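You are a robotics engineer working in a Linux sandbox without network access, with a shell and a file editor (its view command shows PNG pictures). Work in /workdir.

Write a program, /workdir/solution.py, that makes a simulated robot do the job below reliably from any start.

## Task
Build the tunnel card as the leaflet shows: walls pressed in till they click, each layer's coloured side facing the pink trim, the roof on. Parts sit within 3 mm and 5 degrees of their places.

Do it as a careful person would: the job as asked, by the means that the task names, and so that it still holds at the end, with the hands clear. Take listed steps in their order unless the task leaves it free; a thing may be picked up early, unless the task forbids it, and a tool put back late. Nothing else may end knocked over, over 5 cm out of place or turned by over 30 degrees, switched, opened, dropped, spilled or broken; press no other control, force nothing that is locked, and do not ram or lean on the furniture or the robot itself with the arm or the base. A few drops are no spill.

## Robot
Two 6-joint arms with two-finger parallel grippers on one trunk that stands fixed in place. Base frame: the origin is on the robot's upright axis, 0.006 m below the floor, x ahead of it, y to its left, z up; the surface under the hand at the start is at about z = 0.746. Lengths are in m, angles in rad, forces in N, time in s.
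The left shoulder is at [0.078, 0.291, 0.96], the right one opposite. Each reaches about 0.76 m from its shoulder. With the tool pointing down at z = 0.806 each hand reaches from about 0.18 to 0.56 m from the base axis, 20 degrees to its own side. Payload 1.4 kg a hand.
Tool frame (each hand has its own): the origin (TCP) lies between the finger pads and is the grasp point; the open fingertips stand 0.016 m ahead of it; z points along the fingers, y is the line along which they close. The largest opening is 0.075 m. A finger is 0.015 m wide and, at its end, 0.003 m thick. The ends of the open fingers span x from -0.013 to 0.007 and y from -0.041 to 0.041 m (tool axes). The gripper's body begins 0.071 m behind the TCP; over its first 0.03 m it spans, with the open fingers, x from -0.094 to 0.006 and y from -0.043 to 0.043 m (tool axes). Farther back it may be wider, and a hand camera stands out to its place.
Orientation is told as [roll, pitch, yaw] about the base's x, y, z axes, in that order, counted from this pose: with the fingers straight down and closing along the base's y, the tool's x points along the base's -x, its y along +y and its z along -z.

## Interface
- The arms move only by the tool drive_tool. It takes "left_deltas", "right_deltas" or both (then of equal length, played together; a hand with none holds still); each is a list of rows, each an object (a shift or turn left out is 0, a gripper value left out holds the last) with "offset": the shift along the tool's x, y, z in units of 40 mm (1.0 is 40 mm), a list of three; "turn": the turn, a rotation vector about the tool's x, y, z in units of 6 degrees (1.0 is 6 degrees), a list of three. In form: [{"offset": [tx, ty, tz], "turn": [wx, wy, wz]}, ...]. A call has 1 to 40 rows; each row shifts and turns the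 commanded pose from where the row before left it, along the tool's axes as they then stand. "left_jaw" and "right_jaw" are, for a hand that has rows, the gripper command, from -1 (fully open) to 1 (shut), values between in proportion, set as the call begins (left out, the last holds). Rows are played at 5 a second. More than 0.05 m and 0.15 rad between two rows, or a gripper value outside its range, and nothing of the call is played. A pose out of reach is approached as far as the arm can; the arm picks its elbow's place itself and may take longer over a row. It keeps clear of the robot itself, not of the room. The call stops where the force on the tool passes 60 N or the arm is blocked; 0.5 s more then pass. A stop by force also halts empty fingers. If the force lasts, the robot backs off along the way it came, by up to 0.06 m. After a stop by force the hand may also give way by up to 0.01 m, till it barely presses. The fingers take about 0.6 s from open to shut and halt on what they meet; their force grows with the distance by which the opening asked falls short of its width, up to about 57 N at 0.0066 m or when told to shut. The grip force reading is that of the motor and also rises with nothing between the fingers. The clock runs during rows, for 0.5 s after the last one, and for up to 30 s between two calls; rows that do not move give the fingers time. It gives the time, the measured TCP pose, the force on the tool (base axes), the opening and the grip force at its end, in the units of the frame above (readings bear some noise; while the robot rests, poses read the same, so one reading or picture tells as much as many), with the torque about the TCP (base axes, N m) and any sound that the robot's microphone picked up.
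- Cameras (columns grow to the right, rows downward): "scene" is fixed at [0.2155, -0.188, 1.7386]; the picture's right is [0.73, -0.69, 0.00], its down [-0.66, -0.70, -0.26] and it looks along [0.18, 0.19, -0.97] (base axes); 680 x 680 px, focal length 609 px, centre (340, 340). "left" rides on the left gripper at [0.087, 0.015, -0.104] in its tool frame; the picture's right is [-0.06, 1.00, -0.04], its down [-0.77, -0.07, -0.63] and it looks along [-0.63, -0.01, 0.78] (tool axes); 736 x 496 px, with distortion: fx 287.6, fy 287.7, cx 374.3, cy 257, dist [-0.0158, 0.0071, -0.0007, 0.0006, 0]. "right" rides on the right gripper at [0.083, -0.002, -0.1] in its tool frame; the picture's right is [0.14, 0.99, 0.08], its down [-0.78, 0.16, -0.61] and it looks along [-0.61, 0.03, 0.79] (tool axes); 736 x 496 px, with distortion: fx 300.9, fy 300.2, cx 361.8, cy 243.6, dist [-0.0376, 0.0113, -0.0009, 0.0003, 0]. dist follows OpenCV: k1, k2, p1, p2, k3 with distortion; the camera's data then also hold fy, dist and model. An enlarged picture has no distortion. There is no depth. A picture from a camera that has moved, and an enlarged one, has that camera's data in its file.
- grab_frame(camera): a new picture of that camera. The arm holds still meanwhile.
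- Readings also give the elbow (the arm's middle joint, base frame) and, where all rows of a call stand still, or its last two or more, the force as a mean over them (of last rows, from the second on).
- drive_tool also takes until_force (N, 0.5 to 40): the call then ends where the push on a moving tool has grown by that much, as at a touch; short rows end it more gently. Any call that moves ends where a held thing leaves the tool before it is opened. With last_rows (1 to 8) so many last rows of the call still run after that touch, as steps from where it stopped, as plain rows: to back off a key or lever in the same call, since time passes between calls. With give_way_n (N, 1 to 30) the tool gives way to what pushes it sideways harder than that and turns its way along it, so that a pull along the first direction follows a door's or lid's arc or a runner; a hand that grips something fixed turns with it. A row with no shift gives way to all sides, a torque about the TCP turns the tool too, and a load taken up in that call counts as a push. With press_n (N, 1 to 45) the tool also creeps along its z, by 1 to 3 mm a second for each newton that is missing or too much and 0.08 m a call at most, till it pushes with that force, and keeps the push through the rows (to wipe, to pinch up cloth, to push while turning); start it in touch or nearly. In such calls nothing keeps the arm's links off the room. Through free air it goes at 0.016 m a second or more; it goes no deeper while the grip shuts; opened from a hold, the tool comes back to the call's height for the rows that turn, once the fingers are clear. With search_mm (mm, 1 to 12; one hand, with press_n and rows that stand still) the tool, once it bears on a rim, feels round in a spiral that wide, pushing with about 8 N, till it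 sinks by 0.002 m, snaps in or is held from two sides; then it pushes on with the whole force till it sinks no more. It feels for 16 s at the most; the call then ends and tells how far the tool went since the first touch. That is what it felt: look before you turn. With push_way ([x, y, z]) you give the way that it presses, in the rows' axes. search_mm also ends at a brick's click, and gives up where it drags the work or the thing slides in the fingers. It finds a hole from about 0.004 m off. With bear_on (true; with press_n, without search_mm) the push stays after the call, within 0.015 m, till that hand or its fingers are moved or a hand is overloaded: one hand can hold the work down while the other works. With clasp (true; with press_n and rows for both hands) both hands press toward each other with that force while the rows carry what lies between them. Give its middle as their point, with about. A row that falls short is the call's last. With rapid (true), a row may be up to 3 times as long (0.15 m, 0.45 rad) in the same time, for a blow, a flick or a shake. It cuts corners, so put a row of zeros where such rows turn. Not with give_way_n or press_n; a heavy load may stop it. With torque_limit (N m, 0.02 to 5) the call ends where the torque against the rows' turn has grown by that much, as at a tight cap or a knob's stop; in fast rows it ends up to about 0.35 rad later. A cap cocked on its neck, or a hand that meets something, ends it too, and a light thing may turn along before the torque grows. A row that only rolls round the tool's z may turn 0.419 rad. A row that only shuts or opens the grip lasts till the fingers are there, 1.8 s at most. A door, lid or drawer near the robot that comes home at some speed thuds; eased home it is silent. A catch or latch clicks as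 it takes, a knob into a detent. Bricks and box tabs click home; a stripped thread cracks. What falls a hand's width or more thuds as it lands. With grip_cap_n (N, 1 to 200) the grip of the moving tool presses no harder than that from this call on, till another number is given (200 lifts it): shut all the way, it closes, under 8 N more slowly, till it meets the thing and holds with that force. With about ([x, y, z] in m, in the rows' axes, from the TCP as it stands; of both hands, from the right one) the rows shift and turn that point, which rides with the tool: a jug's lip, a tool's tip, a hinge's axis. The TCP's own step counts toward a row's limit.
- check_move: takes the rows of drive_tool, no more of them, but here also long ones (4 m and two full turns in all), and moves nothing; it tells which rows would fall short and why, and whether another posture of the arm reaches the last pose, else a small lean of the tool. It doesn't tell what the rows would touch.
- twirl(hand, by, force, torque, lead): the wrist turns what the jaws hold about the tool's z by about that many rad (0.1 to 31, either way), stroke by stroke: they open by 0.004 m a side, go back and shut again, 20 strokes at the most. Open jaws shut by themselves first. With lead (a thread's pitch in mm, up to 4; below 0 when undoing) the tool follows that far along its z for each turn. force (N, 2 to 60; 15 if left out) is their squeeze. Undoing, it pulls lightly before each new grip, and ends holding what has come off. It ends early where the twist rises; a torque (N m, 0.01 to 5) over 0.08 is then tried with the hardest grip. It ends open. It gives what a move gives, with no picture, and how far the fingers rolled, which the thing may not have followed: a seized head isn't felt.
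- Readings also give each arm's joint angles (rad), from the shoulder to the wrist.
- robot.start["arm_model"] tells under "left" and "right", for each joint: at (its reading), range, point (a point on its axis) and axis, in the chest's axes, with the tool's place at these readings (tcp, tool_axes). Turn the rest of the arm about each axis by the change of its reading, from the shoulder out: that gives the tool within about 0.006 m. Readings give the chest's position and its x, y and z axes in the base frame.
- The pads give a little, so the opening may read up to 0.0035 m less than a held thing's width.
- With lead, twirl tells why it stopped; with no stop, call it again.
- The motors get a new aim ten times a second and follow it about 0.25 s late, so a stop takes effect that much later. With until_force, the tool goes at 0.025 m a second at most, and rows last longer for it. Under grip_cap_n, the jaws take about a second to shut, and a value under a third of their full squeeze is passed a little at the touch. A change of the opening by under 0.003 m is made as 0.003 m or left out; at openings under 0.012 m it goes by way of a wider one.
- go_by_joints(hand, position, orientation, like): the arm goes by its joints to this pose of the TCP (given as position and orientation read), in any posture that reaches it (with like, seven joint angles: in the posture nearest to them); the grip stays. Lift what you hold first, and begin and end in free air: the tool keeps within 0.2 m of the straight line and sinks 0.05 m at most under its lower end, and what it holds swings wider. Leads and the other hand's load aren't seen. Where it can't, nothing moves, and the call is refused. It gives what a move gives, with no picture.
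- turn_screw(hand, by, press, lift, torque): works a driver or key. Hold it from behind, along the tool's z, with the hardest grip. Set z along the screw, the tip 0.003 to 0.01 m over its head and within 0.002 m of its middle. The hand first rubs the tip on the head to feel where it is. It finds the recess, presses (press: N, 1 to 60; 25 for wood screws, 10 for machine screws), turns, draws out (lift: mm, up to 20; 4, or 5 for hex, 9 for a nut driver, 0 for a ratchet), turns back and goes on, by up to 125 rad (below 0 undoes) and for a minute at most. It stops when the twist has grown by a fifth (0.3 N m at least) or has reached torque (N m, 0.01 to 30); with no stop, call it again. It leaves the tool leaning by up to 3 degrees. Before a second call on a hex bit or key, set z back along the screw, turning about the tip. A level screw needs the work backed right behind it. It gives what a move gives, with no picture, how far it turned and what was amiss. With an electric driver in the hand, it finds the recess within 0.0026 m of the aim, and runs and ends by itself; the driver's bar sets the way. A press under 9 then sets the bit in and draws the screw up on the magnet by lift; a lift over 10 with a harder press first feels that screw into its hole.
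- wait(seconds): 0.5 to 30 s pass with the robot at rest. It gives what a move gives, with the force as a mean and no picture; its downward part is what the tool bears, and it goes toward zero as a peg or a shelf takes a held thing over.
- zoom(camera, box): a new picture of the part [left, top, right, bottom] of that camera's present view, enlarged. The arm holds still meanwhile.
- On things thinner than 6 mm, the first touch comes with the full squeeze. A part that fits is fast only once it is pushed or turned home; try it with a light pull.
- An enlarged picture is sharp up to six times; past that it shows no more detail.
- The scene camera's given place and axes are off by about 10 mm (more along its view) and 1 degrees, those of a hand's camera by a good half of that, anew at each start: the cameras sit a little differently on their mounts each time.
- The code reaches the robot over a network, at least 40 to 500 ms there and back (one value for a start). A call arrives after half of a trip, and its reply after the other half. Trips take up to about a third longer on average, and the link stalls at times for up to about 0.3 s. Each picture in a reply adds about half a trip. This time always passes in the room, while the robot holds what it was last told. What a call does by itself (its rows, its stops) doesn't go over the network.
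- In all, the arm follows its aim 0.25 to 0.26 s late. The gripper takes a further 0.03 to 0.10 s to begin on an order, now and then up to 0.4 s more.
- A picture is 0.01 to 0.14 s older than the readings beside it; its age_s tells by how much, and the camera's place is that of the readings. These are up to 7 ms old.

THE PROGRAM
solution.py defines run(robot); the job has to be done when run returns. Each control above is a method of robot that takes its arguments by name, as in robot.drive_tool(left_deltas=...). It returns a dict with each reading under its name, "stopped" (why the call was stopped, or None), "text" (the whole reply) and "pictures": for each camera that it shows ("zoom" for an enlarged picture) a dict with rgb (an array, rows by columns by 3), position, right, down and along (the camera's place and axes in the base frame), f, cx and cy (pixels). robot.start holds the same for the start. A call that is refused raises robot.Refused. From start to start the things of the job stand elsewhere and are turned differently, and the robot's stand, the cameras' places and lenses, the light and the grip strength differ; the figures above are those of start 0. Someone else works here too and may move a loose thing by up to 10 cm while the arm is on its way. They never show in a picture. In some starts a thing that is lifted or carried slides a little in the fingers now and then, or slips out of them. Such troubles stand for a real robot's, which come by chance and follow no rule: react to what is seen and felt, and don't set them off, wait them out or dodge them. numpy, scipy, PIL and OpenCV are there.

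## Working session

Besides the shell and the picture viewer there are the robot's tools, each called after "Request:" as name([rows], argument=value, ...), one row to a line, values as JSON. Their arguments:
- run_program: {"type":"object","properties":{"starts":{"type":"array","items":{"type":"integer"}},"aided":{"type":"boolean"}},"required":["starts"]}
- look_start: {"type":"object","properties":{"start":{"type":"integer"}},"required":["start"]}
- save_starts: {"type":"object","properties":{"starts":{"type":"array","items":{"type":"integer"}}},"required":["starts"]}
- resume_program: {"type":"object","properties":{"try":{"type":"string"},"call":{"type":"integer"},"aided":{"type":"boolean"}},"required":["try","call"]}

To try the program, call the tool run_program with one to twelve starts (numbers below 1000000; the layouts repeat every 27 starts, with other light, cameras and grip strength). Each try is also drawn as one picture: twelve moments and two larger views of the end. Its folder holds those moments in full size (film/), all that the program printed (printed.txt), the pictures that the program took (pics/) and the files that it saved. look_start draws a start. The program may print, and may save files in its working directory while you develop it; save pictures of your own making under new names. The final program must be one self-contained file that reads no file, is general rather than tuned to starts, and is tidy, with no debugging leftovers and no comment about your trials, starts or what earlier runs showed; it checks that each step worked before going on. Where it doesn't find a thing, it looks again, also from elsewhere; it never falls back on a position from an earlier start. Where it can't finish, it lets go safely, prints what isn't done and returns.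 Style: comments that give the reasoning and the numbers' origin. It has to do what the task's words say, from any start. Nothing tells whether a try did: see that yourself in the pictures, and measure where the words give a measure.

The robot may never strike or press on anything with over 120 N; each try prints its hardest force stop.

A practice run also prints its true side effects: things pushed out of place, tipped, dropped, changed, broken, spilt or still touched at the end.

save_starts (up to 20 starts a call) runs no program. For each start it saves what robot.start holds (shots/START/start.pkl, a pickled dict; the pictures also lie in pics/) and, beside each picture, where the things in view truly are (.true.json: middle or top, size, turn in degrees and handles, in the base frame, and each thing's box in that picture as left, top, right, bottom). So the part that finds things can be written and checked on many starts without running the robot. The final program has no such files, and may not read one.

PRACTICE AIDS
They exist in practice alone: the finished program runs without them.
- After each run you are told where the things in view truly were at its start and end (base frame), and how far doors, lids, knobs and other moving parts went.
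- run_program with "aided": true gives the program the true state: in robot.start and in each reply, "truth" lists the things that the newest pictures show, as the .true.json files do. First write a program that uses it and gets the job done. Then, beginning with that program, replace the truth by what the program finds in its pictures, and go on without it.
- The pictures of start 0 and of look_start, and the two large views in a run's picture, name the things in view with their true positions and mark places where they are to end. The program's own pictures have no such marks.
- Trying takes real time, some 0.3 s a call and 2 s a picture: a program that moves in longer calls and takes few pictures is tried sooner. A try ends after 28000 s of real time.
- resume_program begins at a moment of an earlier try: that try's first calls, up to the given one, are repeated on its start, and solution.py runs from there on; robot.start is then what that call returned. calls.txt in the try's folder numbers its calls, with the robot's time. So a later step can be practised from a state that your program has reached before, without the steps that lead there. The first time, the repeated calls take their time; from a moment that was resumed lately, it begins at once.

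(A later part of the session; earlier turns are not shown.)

```bash
cd /workdir && cat > tab.py <<'E'
import json,sys,numpy as np,pickle
for s in range(40):
    T={}
    for c in ['scene','left','right']:
        for t in json.load(open(f'shots/{s}/pics/000_{c}.true.json'))['things']:
            T[(t['name'],tuple(t['centre']))]=t
    st=pickle.load(open(f'shots/{s}/start.pkl','rb'))
    L={t['name'][:3]:t for t in T.values() if 'layer' in t['name']}
    bd=[t for t in T.values() if 'project board' in t['name']]
    if bd: bd=bd[0]; sc=bd['size'][0]/0.701; c=np.array(bd['centre']); yaw=bd['yaw']
    else:
        yaw=L['pin']['yaw']; sc=L['pin']['size'][0]/.118; c=(np.array(L['pin']['centre'])+L['cre']['centre'])/2-[.002,0,0.038]
    a=np.radians(yaw+90); R=np.array([[np.cos(a),np.sin(a),0],[-np.sin(a),np.cos(a),0],[0,0,1]])
    out=f"{s} {np.round(c,3)} s={sc:.3f} y={yaw+90:.0f} |"
    for t in sorted(T.values(),key=lambda t:t['name']):
        n=t['name']
        p=np.round(R@(np.array(t['centre'])-c)*1000/sc).astype(int)
        if 'layer' in n: out+=f" {n[:3]}({p[0]},{p[1]},{t['yaw']-yaw:.0f})" if (abs(t['yaw']-yaw)>1 or (n[:3],np.sign(p[1]),round(p[0]/85)) not in [('cre',1,0),('ora',-1,-1),('pin',-1,0),('pur',1,1),('tea',1,-1)]) else ''
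        elif 'wall' in n or 'roof' in n or 'leaf' in n : out+=f" {n.split()[-1][:4]}({p[0]},{p[1]},{t['yaw']-yaw:.0f}{',t%d'%t['tilt'] if t['tilt'] else ''})"
    print(out, 'cam',np.round(st['pictures']['scene']['position'],2), 'L',np.round(st['left_position'],2),'R',np.round(st['right_position'],2))
E
python3 tab.py; python3 -c "
import cv2,numpy as np,scipy
ims=[cv2.resize(cv2.imread(f'shots/{s}/pics/000_scene.png'),(400,400),interpolation=cv2.INTER_AREA) for s in range(14,26)]
cv2.imwrite('m.png',np.vstack([np.hstack(ims[i*4:i*4+4]) for i in range(3)]))
"
```

```text
0 [ 0.47  -0.036  0.759] s=1.000 y=-4 | roof(95,-230,177) wall(20,307,180) wall(-40,-307,180) cam [ 0.22 -0.19  1.74] L [0.3  0.15 0.97] R [ 0.28 -0.43  0.97]
1 [0.433 0.01  0.745] s=0.987 y=-2 | roof(81,-220,205) wall(12,280,169) wall(-39,-306,180) cam [ 0.12 -0.23  1.73] L [0.31 0.25 1.  ] R [ 0.29 -0.41  0.95]
2 [ 0.436 -0.04   0.76 ] s=1.001 y=-3 | roof(92,-214,0) wall(20,306,180) wall(-39,-307,180) cam [ 0.21 -0.23  1.72] L [0.32 0.23 0.97] R [ 0.26 -0.07  0.99]
3 [ 0.451 -0.052  0.754] s=1.016 y=6 | roof(91,-215,0) wall(6,333,174) wall(-41,-307,180) cam [ 0.21 -0.2   1.74] L [0.37 0.25 0.97] R [ 0.28 -0.44  0.96]
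4 [ 0.408 -0.033  0.75 ] s=0.954 y=-7 | leaf(303,63,2) roof(95,-213,0) wall(17,306,180) wall(-36,-307,180) cam [ 0.17 -0.2   1.7 ] L [0.37 0.25 0.96] R [ 0.26 -0.07  1.01]
5 [ 0.432 -0.087  0.753] s=1.016 y=3 | leaf(269,2,-3) roof(87,-238,187) wall(18,307,180) wall(-38,-307,180) cam [ 0.15 -0.28  1.8 ] L [0.25 0.47 1.02] R [ 0.32 -0.1   0.97]
6 [ 0.45  -0.036  0.757] s=1.003 y=-4 | leaf(267,-36,-1) roof(94,-213,0) wall(18,307,180) wall(-38,-307,180) cam [ 0.12 -0.78  1.18] L [0.3  0.15 0.97] R [ 0.32 -0.1   0.97]
7 [ 0.456 -0.153  0.753] s=0.977 y=-3 | leaf(283,16,-2) roof(93,-213,0) wall(31,307,181) wall(-51,-283,181) cam [ 0.15 -0.18  1.82] L [0.28 0.43 0.99] R [ 0.3  -0.14  0.96]
8 [ 0.494 -0.124  0.757] s=1.026 y=-2 | roof(100,-212,-37) wall(21,307,180) wall(-42,-307,180) cam [ 0.27 -0.26  1.76] L [0.31 0.12 0.97] R [ 0.35 -0.19  0.97]
9 [0.501 0.016 0.759] s=0.993 y=5 | roof(87,-225,-34,t7) wall(0,282,178) wall(-38,-306,180) cam [-0.37  0.76  2.03] L [0.3  0.25 0.97] R [ 0.29 -0.41  1.  ]
10 [ 0.477 -0.1    0.754] s=0.949 y=0 | roof(93,-214,180) wall(20,280,188) wall(-38,-306,180) cam [0.01 0.35 1.68] L [0.26 0.46 0.97] R [ 0.26 -0.47  0.97]
11 [0.47  0.056 0.752] s=1.010 y=1 | roof(99,-234,21,t7) wall(21,307,180) wall(-39,-306,180) cam [ 0.23 -0.11  1.75] L [0.3  0.26 0.96] R [ 0.3  -0.39  0.96]
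12 [ 0.457 -0.025  0.753] s=0.989 y=-6 | leaf(290,-20,0) roof(104,-218,169) wall(18,306,180) wall(-53,-308,179) cam [-0.02  1.06  1.2 ] L [0.37 0.28 0.96] R [ 0.32 -0.1   0.97]
13 [ 0.399 -0.134  0.761] s=1.004 y=-4 | leaf(291,35,1) roof(76,-235,163,t6) wall(20,306,180) wall(-37,-280,176) cam [ 0.15 -0.91  1.17] L [0.32 0.1  0.97] R [ 0.3  -0.14  0.97]
14 [ 0.522 -0.081  0.748] s=0.981 y=0 | roof(84,-225,25) wall(17,307,180) wall(-26,-279,183) cam [ 0.2  -0.08  1.83] L [0.26 0.47 1.  ] R [ 0.32 -0.11  0.96]
15 [ 0.446 -0.057  0.744] s=0.949 y=5 | roof(95,-215,0) wall(18,308,180) wall(-36,-309,180) cam [0.16 0.09 1.82] L [0.25 0.48 0.99] R [ 0.27 -0.44  0.98]
16 [ 0.527 -0.122  0.763] s=1.017 y=-5 | roof(95,-238,200) wall(18,306,180) wall(-36,-307,180) cam [ 0.14 -0.21  1.82] L [0.27 0.45 1.  ] R [ 0.25 -0.47  0.97]
17 [ 0.414 -0.006  0.748] s=0.963 y=-3 | leaf(269,67,-1) roof(95,-239,165) wall(19,307,180) wall(-39,-307,180) cam [-0.05 -0.73  1.12] L [0.31 0.24 1.  ] R [ 0.27 -0.07  1.  ]
18 [0.519 0.073 0.76 ] s=0.977 y=5 | roof(88,-237,182) wall(19,307,180) wall(-20,-283,167) cam [ 0.14 -0.09  1.72] L [0.27 0.29 0.97] R [ 0.3  -0.39  0.97]
19 [ 0.438 -0.039  0.748] s=1.024 y=5 | leaf(281,119,-1) roof(93,-214,23) wall(19,307,180) wall(-39,-307,180) cam [ 0.19 -0.2   1.74] L [0.35 0.24 0.96] R [ 0.32 -0.1   0.96]
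20 [ 0.487 -0.057  0.76 ] s=1.011 y=3 | roof(94,-213,0) wall(18,307,180) wall(-37,-307,180) cam [ 0.27 -0.35  1.71] L [0.34 0.2  0.97] R [ 0.28 -0.45  0.97]
21 [ 0.472 -0.138  0.749] s=1.013 y=1 | roof(83,-227,21) wall(20,306,180) wall(-41,-306,180) cam [ 0.16 -0.26  1.74] L [0.32 0.1  0.96] R [ 0.3  -0.14  0.96]
22 [ 0.489 -0.125  0.749] s=1.009 y=0 | roof(93,-214,0) wall(18,306,180) wall(-38,-307,180) cam [ 0.28 -0.18  1.73] L [0.31 0.12 0.96] R [ 0.25 -0.48  0.96]
23 [0.437 0.032 0.743] s=0.986 y=3 | roof(99,-223,179) wall(33,307,179) wall(-39,-307,180) cam [ 0.14 -0.19  1.72] L [0.31 0.24 1.03] R [ 0.3  -0.39  0.95]
24 [ 0.504 -0.018  0.76 ] s=1.017 y=-3 | roof(102,-215,-46) wall(17,306,180) wall(-27,-280,6) cam [ 0.19 -0.14  1.74] L [0.31 0.25 0.97] R [ 0.28 -0.42  0.97]
25 [ 0.427 -0.037  0.76 ] s=1.023 y=0 | leaf(267,9,-2) roof(92,-223,211) wall(29,282,179) wall(-39,-307,180) cam [-0.21 -1.26  1.82] L [0.33 0.21 0.97] R [ 0.32 -0.1   0.97]
26 [0.5   0.08  0.759] s=0.967 y=6 | roof(104,-222,149,t2) wall(17,307,180) wall(-36,-307,180) cam [ 0.29 -0.22  1.74] L [0.3  0.26 0.97] R [ 0.3  -0.38  0.99]
27 [ 0.47  -0.035  0.759] s=1.000 y=-4 | roof(95,-231,177) wall(20,306,180) wall(-40,-308,180) cam [-1.   -1.44  1.66] L [0.32 0.24 0.97] R [ 0.28 -0.43  1.01]
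28 [0.433 0.01  0.745] s=0.987 y=-2 | roof(81,-220,205) wall(12,280,169) wall(-39,-306,180) cam [ 0.2  -0.25  1.69] L [0.33 0.29 0.96] R [ 0.27 -0.05  0.96]
29 [ 0.436 -0.04   0.76 ] s=1.001 y=-3 | roof(92,-214,0) wall(20,306,180) wall(-39,-307,180) cam [ 0.15 -0.24  1.73] L [0.32 0.23 1.01] R [ 0.28 -0.43  0.97]
30 [ 0.451 -0.051  0.755] s=1.017 y=6 | roof(91,-215,0) wall(6,332,174) wall(-41,-307,180) cam [0.1  0.03 1.82] L [0.24 0.48 1.  ] R [ 0.28 -0.44  0.97]
31 [ 0.408 -0.033  0.75 ] s=0.954 y=-7 | roof(95,-213,0) wall(17,306,180) wall(-36,-307,180) cam [ 0.05 -0.28  2.02] L [0.37 0.28 0.96] R [ 0.26 -0.08  0.99]
32 [ 0.432 -0.087  0.753] s=1.016 y=3 | leaf(269,2,-3) roof(87,-238,187) wall(18,307,180) wall(-38,-307,180) cam [ 0.19 -0.3   1.74] L [0.29 0.17 1.01] R [ 0.3  -0.14  0.97]
33 [ 0.45  -0.036  0.757] s=1.003 y=-4 | leaf(267,-36,-1) roof(94,-213,0) wall(18,307,180) wall(-38,-307,180) cam [-0.33 -1.4   1.26] L [0.35 0.19 0.97] R [ 0.32 -0.11  0.97]
34 [ 0.456 -0.154  0.753] s=0.975 y=-3 | roof(94,-213,0) wall(32,308,181) wall(-50,-284,181) cam [ 0.16 -0.11  1.82] L [0.28 0.43 0.99] R [ 0.24 -0.49  0.97]
35 [ 0.494 -0.124  0.759] s=1.025 y=-2 | roof(100,-212,-37) wall(21,307,180) wall(-42,-307,180) cam [ 0.12 -0.    1.82] L [0.27 0.45 0.97] R [ 0.25 -0.47  1.02]
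36 [0.501 0.016 0.759] s=0.993 y=5 | roof(87,-225,-34,t7) wall(0,282,178) wall(-38,-306,180) cam [ 0.29 -0.29  1.72] L [0.3  0.26 0.97] R [ 0.29 -0.41  0.97]
37 [ 0.478 -0.099  0.755] s=0.949 y=0 | roof(93,-214,180) wall(19,279,188) wall(-39,-307,180) cam [ 0.26 -0.27  1.7 ] L [0.3  0.15 0.97] R [ 0.31 -0.13  0.97]
38 [0.47  0.056 0.752] s=1.010 y=1 | roof(99,-234,21,t7) wall(21,307,180) wall(-39,-306,180) cam [ 0.24 -0.26  1.72] L [0.32 0.3  0.99] R [ 0.3  -0.39  0.96]
39 [ 0.457 -0.025  0.753] s=0.989 y=-6 | roof(104,-218,169) wall(18,306,180) wall(-53,-308,179) cam [ 0.2  -0.67  1.41] L [0.23 0.49 1.03] R [ 0.27 -0.06  1.01]
```

View /workdir/m.png

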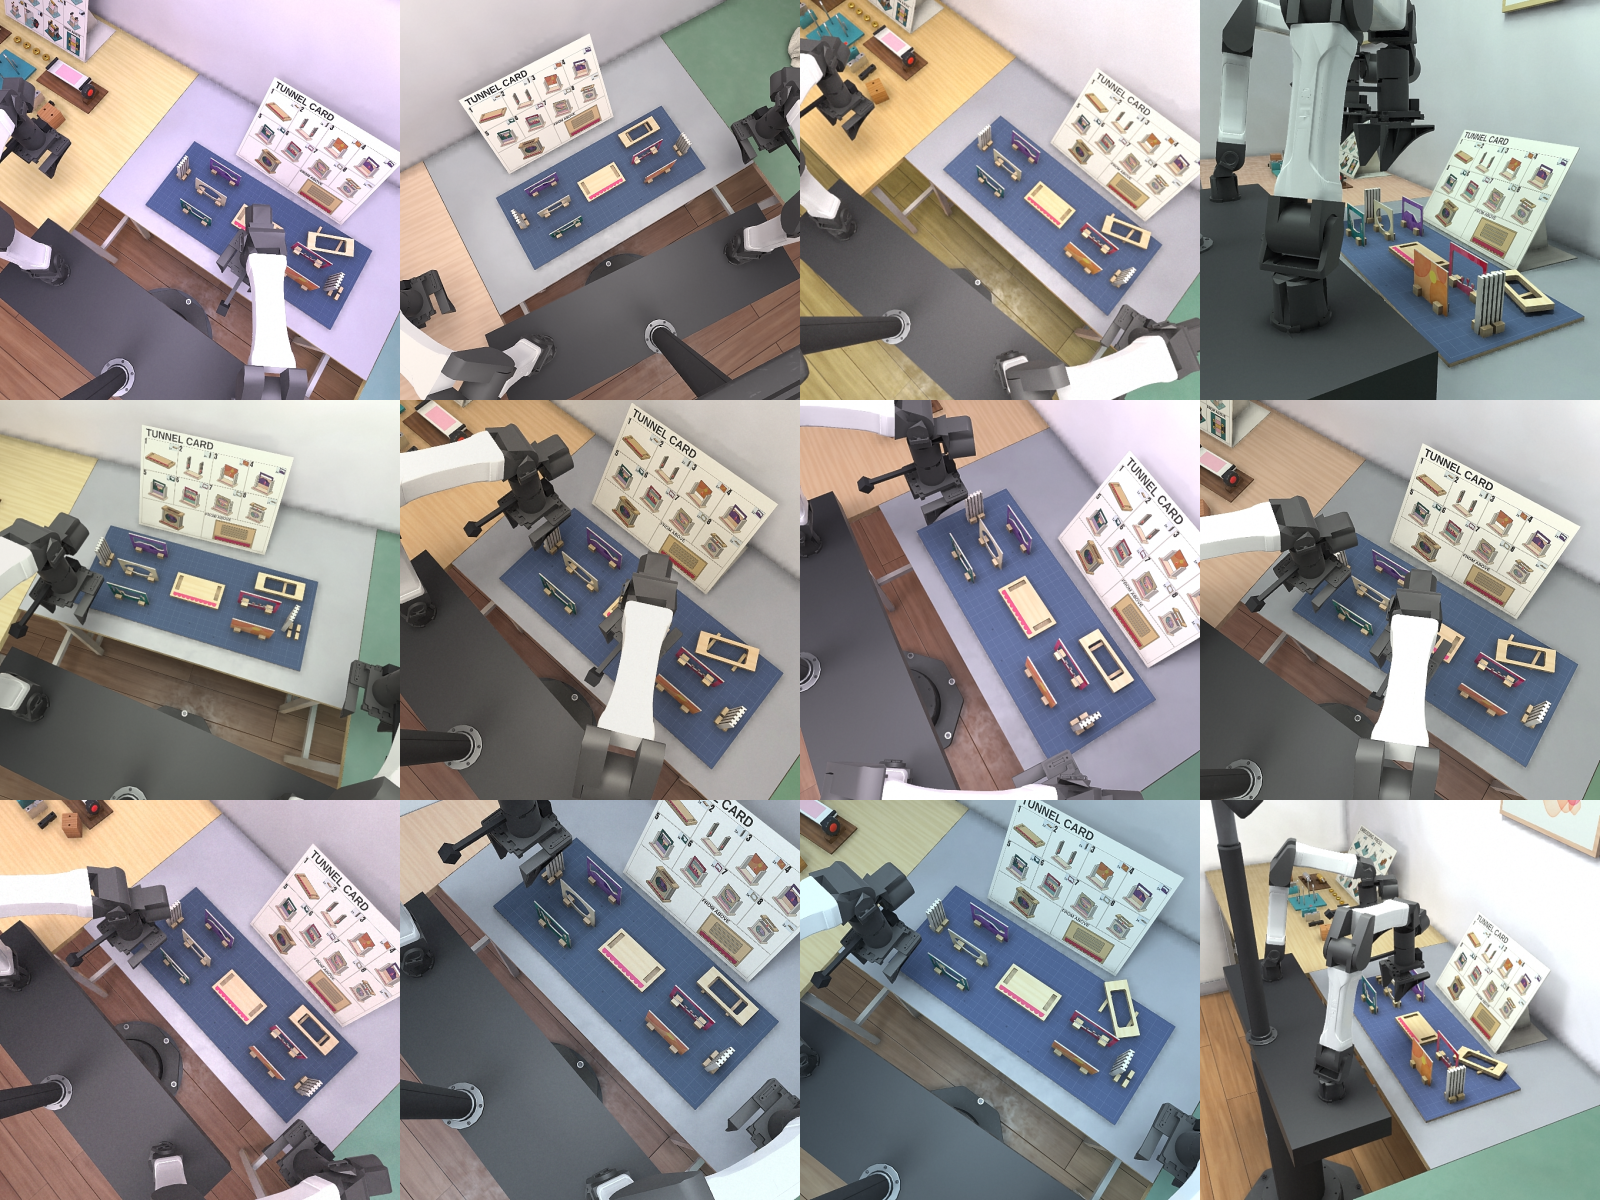

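```bash
cd /workdir && cat > solution.py <<'E'
import numpy as np, json
def proj(c,P):
    d=np.array(P)-c['position']; z=d@c['along']
    return np.array([c['cx']+c['f']*(d@c['right'])/z, c['cy']+c['f']*(d@c['down'])/z]),z
def run(robot):
    s=robot.start
    print(json.dumps(s['truth'])[:3000])
    c=s['pictures']['scene']
    T=s['truth']
    if isinstance(T,dict): T=T.get('things',T)
    for t in T:
        if any(k in t['name'] for k in ['layer','wall','roof','card base','leaflet']):
            p,z=proj(c,t['centre']); r=max(t['size'])*0.62*c['f']/z
            if 'leaflet' in t['name']: r*=0.85
            try:
                o=robot.zoom(camera='scene',box=[int(max(0,p[0]-r)),int(max(0,p[1]-r)),int(min(680,p[0]+r)),int(min(680,p[1]+r))])
                print(t['name'],o['time'],{k:(v if k!='rgb' else v.shape) for k,v in o['pictures']['zoom'].items()})
            except robot.Refused as e: print('refused',e)
    print(o['text']); print(o.keys(), o['pictures'].keys())
    print([m for m in dir(robot) if not m.startswith('_')])
E
```

```text
(no output)
```

Request:
run_program(starts=[5,6], aided=true)

```text
start 5: the program crashed; ended at 0 s after 1 calls; force stops 0; side effects: none; picture: runs/004_start5/film.png
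truly, at the start (base frame, m): orange sky layer middle [0.366, -0.279, 0.793], turned -87.0 degrees; purple hill layer middle [0.51, 0.106, 0.785], turned -87.0 degrees; teal tree layer middle [0.337, 0.096, 0.788], turned -87.0 degrees; pink tulip layer middle [0.448, -0.274, 0.792], turned -87.0 degrees; cream window layer middle [0.422, 0.101, 0.794], turned -87.0 degrees; tunnel card roof middle [0.533, -0.324, 0.762], turned 100.0 degrees; white grooved wall middle [0.434, 0.225, 0.8], turned 93.0 degrees; white grooved wall middle [0.41, -0.4, 0.8], turned 93.0 degrees; tunnel card base middle [0.434, -0.087, 0.754], turned -87.0 degrees; blue project board middle [0.432, -0.087, 0.753], turned -87.0 degrees; beech feed block middle [0.324, 0.685, 0.767], turned -52.0 degrees; black hand wheel middle [0.463, 0.679, 0.784], turned -86.0 degrees; tunnel card leaflet middle [0.705, -0.071, 0.873], turned -90.0 degrees; black bearing clamp middle [0.323, 0.769, 0.749], turned -83.0 degrees; silver bearing block middle [0.32, 0.819, 0.76], turned -86.0 degrees
truly, at the end (base frame, m): orange sky layer middle [0.366, -0.279, 0.793], turned -87.0 degrees; purple hill layer middle [0.51, 0.106, 0.785], turned -87.0 degrees; teal tree layer middle [0.337, 0.096, 0.788], turned -87.0 degrees; pink tulip layer middle [0.448, -0.274, 0.792], turned -87.0 degrees; cream window layer middle [0.422, 0.101, 0.794], turned -87.0 degrees; tunnel card roof middle [0.533, -0.324, 0.762], turned 100.0 degrees; white grooved wall middle [0.434, 0.225, 0.8], turned 93.0 degrees; white grooved wall middle [0.41, -0.4, 0.8], turned 93.0 degrees; tunnel card base middle [0.434, -0.087, 0.754], turned -87.0 degrees; blue project board middle [0.432, -0.087, 0.753], turned -87.0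 degrees; beech feed block middle [0.324, 0.685, 0.767], turned -52.0 degrees; black hand wheel middle [0.463, 0.679, 0.784], turned -86.0 degrees; tunnel card leaflet middle [0.705, -0.071, 0.873], turned -90.0 degrees; black bearing clamp middle [0.323, 0.769, 0.749], turned -83.0 degrees; silver bearing block middle [0.32, 0.819, 0.76], turned -86.0 degrees
", "centre": [0.51, 0.106, 0.785], "size": [0.12, 0.003, 0.089], "yaw": -87.0, "tilt": 0, "foot_top_z": [0.73, 0.841]}, {"name": "teal tree layer", "centre": [0.337, 0.096, 0.788], "size": [0.12, 0.003, 0.089], "yaw": -87.0, "tilt": 0, "foot_top_z": [0.735, 0.841]}, {"name": "pink tulip layer", "centre": [0.448, -0.274, 0.792], "size": [0.12, 0.003, 0.089], "yaw": -87.0, "tilt": 0, "foot_top_z": [0.742, 0.841]}, {"name": "cream window layer", "centre": [0.422, 0.101, 0.794], "size": [0.12, 0.003, 0.089], "yaw": -87.0, "tilt": 0, "foot_top_z": [0.741, 0.846]}, {"name": "tunnel card roof", "centre": [0.533, -0.324, 0.762], "size": [0.148, 0.058, 0.012], "yaw": 100.0, "tilt": 0, "foot_top_z": [0.756, 0.768]}, {"name": "white grooved wall", "centre": [0.434, 0.225, 0.8], "size": [0.012, 0.049, 0.104], "yaw": 93.0, "tilt": 0, "foot_top_z": [0.748, 0.852]}, {"name": "white grooved wall", "centre": [0.41, -0.4, 0.8], "size": [0.012, 0.049, 0.104], "yaw": 93.0, "tilt": 0, "foot_top_z": [0.748, 0.852]}, {"name": "tunnel card base", "centre": [0.434, -0.087, 0.754], "size": [0.154, 0.083, 0.012], "yaw": -87.0, "tilt": 0, "foot_top_z": [0.748, 0.76]}, {"name": "blue project board", "centre": [0.432, -0.087, 0.753], "size": [0.712, 0.297, 0.026], "yaw": -87.0, "tilt": 0, "foot_top_z": [0.74, 0.766]}, {"name": "beech feed block", "centre": [0.324, 0.685, 0.767], "size": [0.06, 0.054, 0.053], "yaw": -52.0, "tilt": 0, "foot_top_z":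 [0.74, 0.793]}, {"name": "black hand wheel", "centre": [0.463, 0.679, 0.784], "size": [0.052, 0.052, 0.019], "yaw": -86.0, "tilt": 90, "foot_top_z": [0.758, 0.81]}, {"name": "tunnel card leaflet", "centre": [0.705, -0.071, 0.873], "size": [0.42, 0.193, 0.265], "yaw": -90.0, "tilt": 0, "foot_top_z": [0.74, 1.006]}, {"name": "black bearing clamp", "centre": [0.323, 0.769, 0.749], "size": [0.017, 0.075, 0.017], "yaw": -83.0, "tilt": 0, "foot_top_z": [0.74, 0.757]}, {"name": "silver bearing block", "centre": [0.32, 0.819, 0.76], "size": [0.017, 0.075, 0.039], "yaw": -86.0, "tilt": 0, "foot_top_z": [0.74, 0.779]}]
Traceback (most recent call last):
  File "solution.py", line 17, in run
    print(t['name'],o['time'],{k:(v if k!='rgb' else v.shape) for k,v in o['pictures']['zoom'].items()})
                    ~^^^^^^^^
KeyError: 'time'

start 6: the program crashed; ended at 0 s after 1 calls; force stops 0; side effects: none; picture: runs/004_start6/film.png
truly, at the start (base frame, m): orange sky layer middle [0.358, -0.216, 0.796], turned -94.0 degrees; purple hill layer middle [0.549, 0.144, 0.788], turned -94.0 degrees; teal tree layer middle [0.379, 0.155, 0.791], turned -94.0 degrees; pink tulip layer middle [0.443, -0.221, 0.794], turned -94.0 degrees; cream window layer middle [0.46, 0.149, 0.796], turned -94.0 degrees; tunnel card roof middle [0.529, -0.256, 0.765], turned -94.0 degrees; white grooved wall middle [0.489, 0.27, 0.803], turned 86.0 degrees; white grooved wall middle [0.391, -0.34, 0.803], turned 86.0 degrees; tunnel card base middle [0.452, -0.036, 0.758], turned -94.0 degrees; blue project board middle [0.45, -0.036, 0.757], turned -94.0 degrees; tunnel card leaflet middle [0.715, -0.091, 0.877], turned -95.0 degrees
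truly, at the end (base frame, m): orange sky layer middle [0.358, -0.216, 0.796], turned -94.0 degrees; purple hill layer middle [0.549, 0.144, 0.788], turned -94.0 degrees; teal tree layer middle [0.379, 0.155, 0.791], turned -94.0 degrees; pink tulip layer middle [0.443, -0.221, 0.794], turned -94.0 degrees; cream window layer middle [0.46, 0.149, 0.796], turned -94.0 degrees; tunnel card roof middle [0.529, -0.256, 0.765], turned -94.0 degrees; white grooved wall middle [0.489, 0.27, 0.803], turned 86.0 degrees; white grooved wall middle [0.391, -0.34, 0.803], turned 86.0 degrees; tunnel card base middle [0.452, -0.036, 0.758], turned -94.0 degrees; blue project board middle [0.45, -0.036, 0.757], turned -94.0 degrees; tunnel card leaflet middle [0.715, -0.091, 0.877], turned -95.0 degrees
[{"name": "orange sky layer", "centre": [0.358, -0.216, 0.796], "size": [0.118, 0.003, 0.088], "yaw": -94.0, "tilt": 3, "foot_top_z": [0.751, 0.84]}, {"name": "purple hill layer", "centre": [0.549, 0.144, 0.788], "size": [0.118, 0.003, 0.088], "yaw": -94.0, "tilt": 0, "foot_top_z": [0.733, 0.843]}, {"name": "teal tree layer", "centre": [0.379, 0.155, 0.791], "size": [0.118, 0.003, 0.088], "yaw": -94.0, "tilt": 0, "foot_top_z": [0.738, 0.843]}, {"name": "pink tulip layer", "centre": [0.443, -0.221, 0.794], "size": [0.118, 0.003, 0.088], "yaw": -94.0, "tilt": 0, "foot_top_z": [0.745, 0.843]}, {"name": "cream window layer", "centre": [0.46, 0.149, 0.796], "size": [0.118, 0.003, 0.088], "yaw": -94.0, "tilt": 3, "foot_top_z": [0.745, 0.848]}, {"name": "tunnel card roof", "centre": [0.529, -0.256, 0.765], "size": [0.146, 0.058, 0.012], "yaw": -94.0, "tilt": 0, "foot_top_z": [0.76, 0.771]}, {"name": "white grooved wall", "centre": [0.489, 0.27, 0.803], "size": [0.012, 0.049, 0.102], "yaw":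 86.0, "tilt": 0, "foot_top_z": [0.752, 0.854]}, {"name": "white grooved wall", "centre": [0.391, -0.34, 0.803], "size": [0.012, 0.049, 0.102], "yaw": 86.0, "tilt": 0, "foot_top_z": [0.752, 0.854]}, {"name": "tunnel card base", "centre": [0.452, -0.036, 0.758], "size": [0.152, 0.082, 0.012], "yaw": -94.0, "tilt": 0, "foot_top_z": [0.752, 0.763]}, {"name": "blue project board", "centre": [0.45, -0.036, 0.757], "size": [0.703, 0.293, 0.025], "yaw": -94.0, "tilt": 0, "foot_top_z": [0.744, 0.769]}, {"name": "tunnel card leaflet", "centre": [0.715, -0.091, 0.877], "size": [0.42, 0.193, 0.265], "yaw": -95.0, "tilt": 0, "foot_top_z": [0.744, 1.009]}]
Traceback (most recent call last):
  File "solution.py", line 17, in run
    print(t['name'],o['time'],{k:(v if k!='rgb' else v.shape) for k,v in o['pictures']['zoom'].items()})
                    ~^^^^^^^^
KeyError: 'time'
```

```bash
cd /workdir && cat > solution.py <<'E'
import numpy as np, json
def proj(c,P):
    d=np.array(P)-c['position']; z=d@c['along']
    return np.array([c['cx']+c['f']*(d@c['right'])/z, c['cy']+c['f']*(d@c['down'])/z]),z
def run(robot):
    s=robot.start
    c=s['pictures']['scene']
    T=s['truth']
    for t in T:
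        if any(k in t['name'] for k in ['layer','wall','roof','card base','leaflet']):
            p,z=proj(c,t['centre']); r=max(t['size'])*0.62*c['f']/z
            if 'leaflet' in t['name']: r*=0.85
            try:
                o=robot.zoom(camera='scene',box=[int(max(0,p[0]-r)),int(max(0,p[1]-r)),int(min(680,p[0]+r)),int(min(680,p[1]+r))])
            except robot.Refused as e: print('refused',e)
    print({k:(v if k!='rgb' else v.shape) for k,v in o['pictures']['zoom'].items()})
    print(o['text']); print(o.keys(), o['pictures'].keys())
E
```

```text
(no output)
```

Request:
run_program(starts=[5,6], aided=true)

```text
start 5: the program ran to its end; ended at 2 s after 10 calls; force stops 0; side effects: none; picture: runs/005_start5/film.png
truly, at the start (base frame, m): orange sky layer middle [0.366, -0.279, 0.793], turned -87.0 degrees; purple hill layer middle [0.51, 0.106, 0.785], turned -87.0 degrees; teal tree layer middle [0.337, 0.096, 0.788], turned -87.0 degrees; pink tulip layer middle [0.448, -0.274, 0.792], turned -87.0 degrees; cream window layer middle [0.422, 0.101, 0.794], turned -87.0 degrees; tunnel card roof middle [0.533, -0.324, 0.762], turned 100.0 degrees; white grooved wall middle [0.434, 0.225, 0.8], turned 93.0 degrees; white grooved wall middle [0.41, -0.4, 0.8], turned 93.0 degrees; tunnel card base middle [0.434, -0.087, 0.754], turned -87.0 degrees; blue project board middle [0.432, -0.087, 0.753], turned -87.0 degrees; beech feed block middle [0.324, 0.685, 0.767], turned -52.0 degrees; black hand wheel middle [0.463, 0.679, 0.784], turned -86.0 degrees; tunnel card leaflet middle [0.705, -0.071, 0.873], turned -90.0 degrees; black bearing clamp middle [0.323, 0.769, 0.749], turned -83.0 degrees; silver bearing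 block middle [0.32, 0.819, 0.76], turned -86.0 degrees
truly, at the end (base frame, m): orange sky layer middle [0.366, -0.279, 0.793], turned -87.0 degrees; purple hill layer middle [0.51, 0.106, 0.785], turned -87.0 degrees; teal tree layer middle [0.337, 0.096, 0.788], turned -87.0 degrees; pink tulip layer middle [0.448, -0.274, 0.792], turned -87.0 degrees; cream window layer middle [0.422, 0.101, 0.794], turned -87.0 degrees; tunnel card roof middle [0.533, -0.324, 0.762], turned 100.0 degrees; white grooved wall middle [0.434, 0.225, 0.8], turned 93.0 degrees; white grooved wall middle [0.41, -0.4, 0.8], turned 93.0 degrees; tunnel card base middle [0.434, -0.087, 0.754], turned -87.0 degrees; blue project board middle [0.432, -0.087, 0.753], turned -87.0 degrees; beech feed block middle [0.324, 0.685, 0.767], turned -52.0 degrees; black hand wheel middle [0.463, 0.679, 0.784], turned -86.0 degrees; tunnel card leaflet middle [0.705, -0.071, 0.873], turned -90.0 degrees; black bearing clamp middle [0.323, 0.769, 0.749], turned -83.0 degrees; silver bearing block middle [0.32, 0.819, 0.76], turned -86.0 degrees
{'position': array([ 0.1476, -0.2831,  1.8036]), 'right': array([ 0.7247, -0.6891,  0.    ]), 'down': array([-0.6426, -0.6758, -0.361 ]), 'along': array([ 0.2488,  0.2616, -0.9326]), 'f': 1632.0, 'cx': -55.4, 'cy': 595.8, 'age_s': 0.105, 'rgb': (680, 680, 3)}
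2.21 times; it has an f, cx and cy of its own
dict_keys(['stopped', 'text', '2.21 times; it has an f, cx and cy of its own', 'truth', 'pictures']) dict_keys(['zoom'])

start 6: the program ran to its end; ended at 2 s after 10 calls; force stops 0; side effects: none; picture: runs/005_start6/film.png
truly, at the start (base frame, m): orange sky layer middle [0.358, -0.216, 0.796], turned -94.0 degrees; purple hill layer middle [0.549, 0.144, 0.788], turned -94.0 degrees; teal tree layer middle [0.379, 0.155, 0.791], turned -94.0 degrees; pink tulip layer middle [0.443, -0.221, 0.794], turned -94.0 degrees; cream window layer middle [0.46, 0.149, 0.796], turned -94.0 degrees; tunnel card roof middle [0.529, -0.256, 0.765], turned -94.0 degrees; white grooved wall middle [0.489, 0.27, 0.803], turned 86.0 degrees; white grooved wall middle [0.391, -0.34, 0.803], turned 86.0 degrees; tunnel card base middle [0.452, -0.036, 0.758], turned -94.0 degrees; blue project board middle [0.45, -0.036, 0.757], turned -94.0 degrees; tunnel card leaflet middle [0.715, -0.091, 0.877], turned -95.0 degrees
truly, at the end (base frame, m): orange sky layer middle [0.358, -0.216, 0.796], turned -94.0 degrees; purple hill layer middle [0.549, 0.144, 0.788], turned -94.0 degrees; teal tree layer middle [0.379, 0.155, 0.791], turned -94.0 degrees; pink tulip layer middle [0.443, -0.221, 0.794], turned -94.0 degrees; cream window layer middle [0.46, 0.149, 0.796], turned -94.0 degrees; tunnel card roof middle [0.529, -0.256, 0.765], turned -94.0 degrees; white grooved wall middle [0.489, 0.27, 0.803], turned 86.0 degrees; white grooved wall middle [0.391, -0.34, 0.803], turned 86.0 degrees; tunnel card base middle [0.452, -0.036, 0.758], turned -94.0 degrees; blue project board middle [0.45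, -0.036, 0.757], turned -94.0 degrees; tunnel card leaflet middle [0.715, -0.091, 0.877], turned -95.0 degrees
{'position': array([ 0.1171, -0.7774,  1.1773]), 'right': array([ 0.918 , -0.3965,  0.    ]), 'down': array([-0.1452, -0.336 , -0.9306]), 'along': array([ 0.369 ,  0.8543, -0.366 ]), 'f': 1409.2, 'cx': 122.9, 'cy': 399.8, 'age_s': 0.03, 'rgb': (680, 680, 3)}
1.64 times; it has an f, cx and cy of its own
dict_keys(['stopped', 'text', '1.64 times; it has an f, cx and cy of its own', 'truth', 'pictures']) dict_keys(['zoom'])
```

```bash
cd /workdir && ls runs/005_start5 runs/005_start5/pics; cat runs/005_start5/calls.txt; cat > mont.py <<'E'
import sys,cv2,numpy as np
# mont.py out cols width files...
out,cols,w=sys.argv[1],int(sys.argv[2]),int(sys.argv[3])
ims=[]
for f in sys.argv[4:]:
    im=cv2.imread(f); h=int(im.shape[0]*w/im.shape[1]); im=cv2.resize(im,(w,h),interpolation=cv2.INTER_AREA if w<im.shape[1] else cv2.INTER_CUBIC)
    cv2.putText(im,f.split('/')[-1][:-4],(3,14),0,0.5,(0,255,255),1); ims.append(im)
H=max(i.shape[0] for i in ims)
ims=[np.pad(i,((0,H-i.shape[0]),(0,0),(0,0))) for i in ims]
while len(ims)%cols: ims.append(np.zeros_like(ims[0]))
cv2.imwrite(out,np.vstack([np.hstack(ims[i:i+cols]) for i in range(0,len(ims),cols)]))
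E
python3 mont.py m.png 3 500 $(ls runs/005_start5/pics/*zoom*.png | head -9); python3 mont.py m2.png 3 500 $(ls runs/005_start6/pics/*zoom*.png | head -9); ls runs/005_start5/pics/*zoom*.png | tail -1
```

```text
runs/005_start5:
calls.txt
film
film.png
pics
printed.txt
solution.py

runs/005_start5/pics:
000_left.json
000_left.png
000_right.json
000_right.png
000_scene.json
000_scene.png
001_zoom.json
001_zoom.png
002_zoom.json
002_zoom.png
003_zoom.json
003_zoom.png
004_zoom.json
004_zoom.png
005_zoom.json
005_zoom.png
006_zoom.json
006_zoom.png
007_zoom.json
007_zoom.png
008_zoom.json
008_zoom.png
009_zoom.json
009_zoom.png
010_zoom.json
010_zoom.png
1 0.1 s zoom
2 0.3 s zoom
3 0.5 s zoom
4 0.7 s zoom
5 0.9 s zoom
6 1.1 s zoom
7 1.3 s zoom
8 1.5 s zoom
9 1.7 s zoom
10 1.9 s zoom
runs/005_start5/pics/010_zoom.png
```

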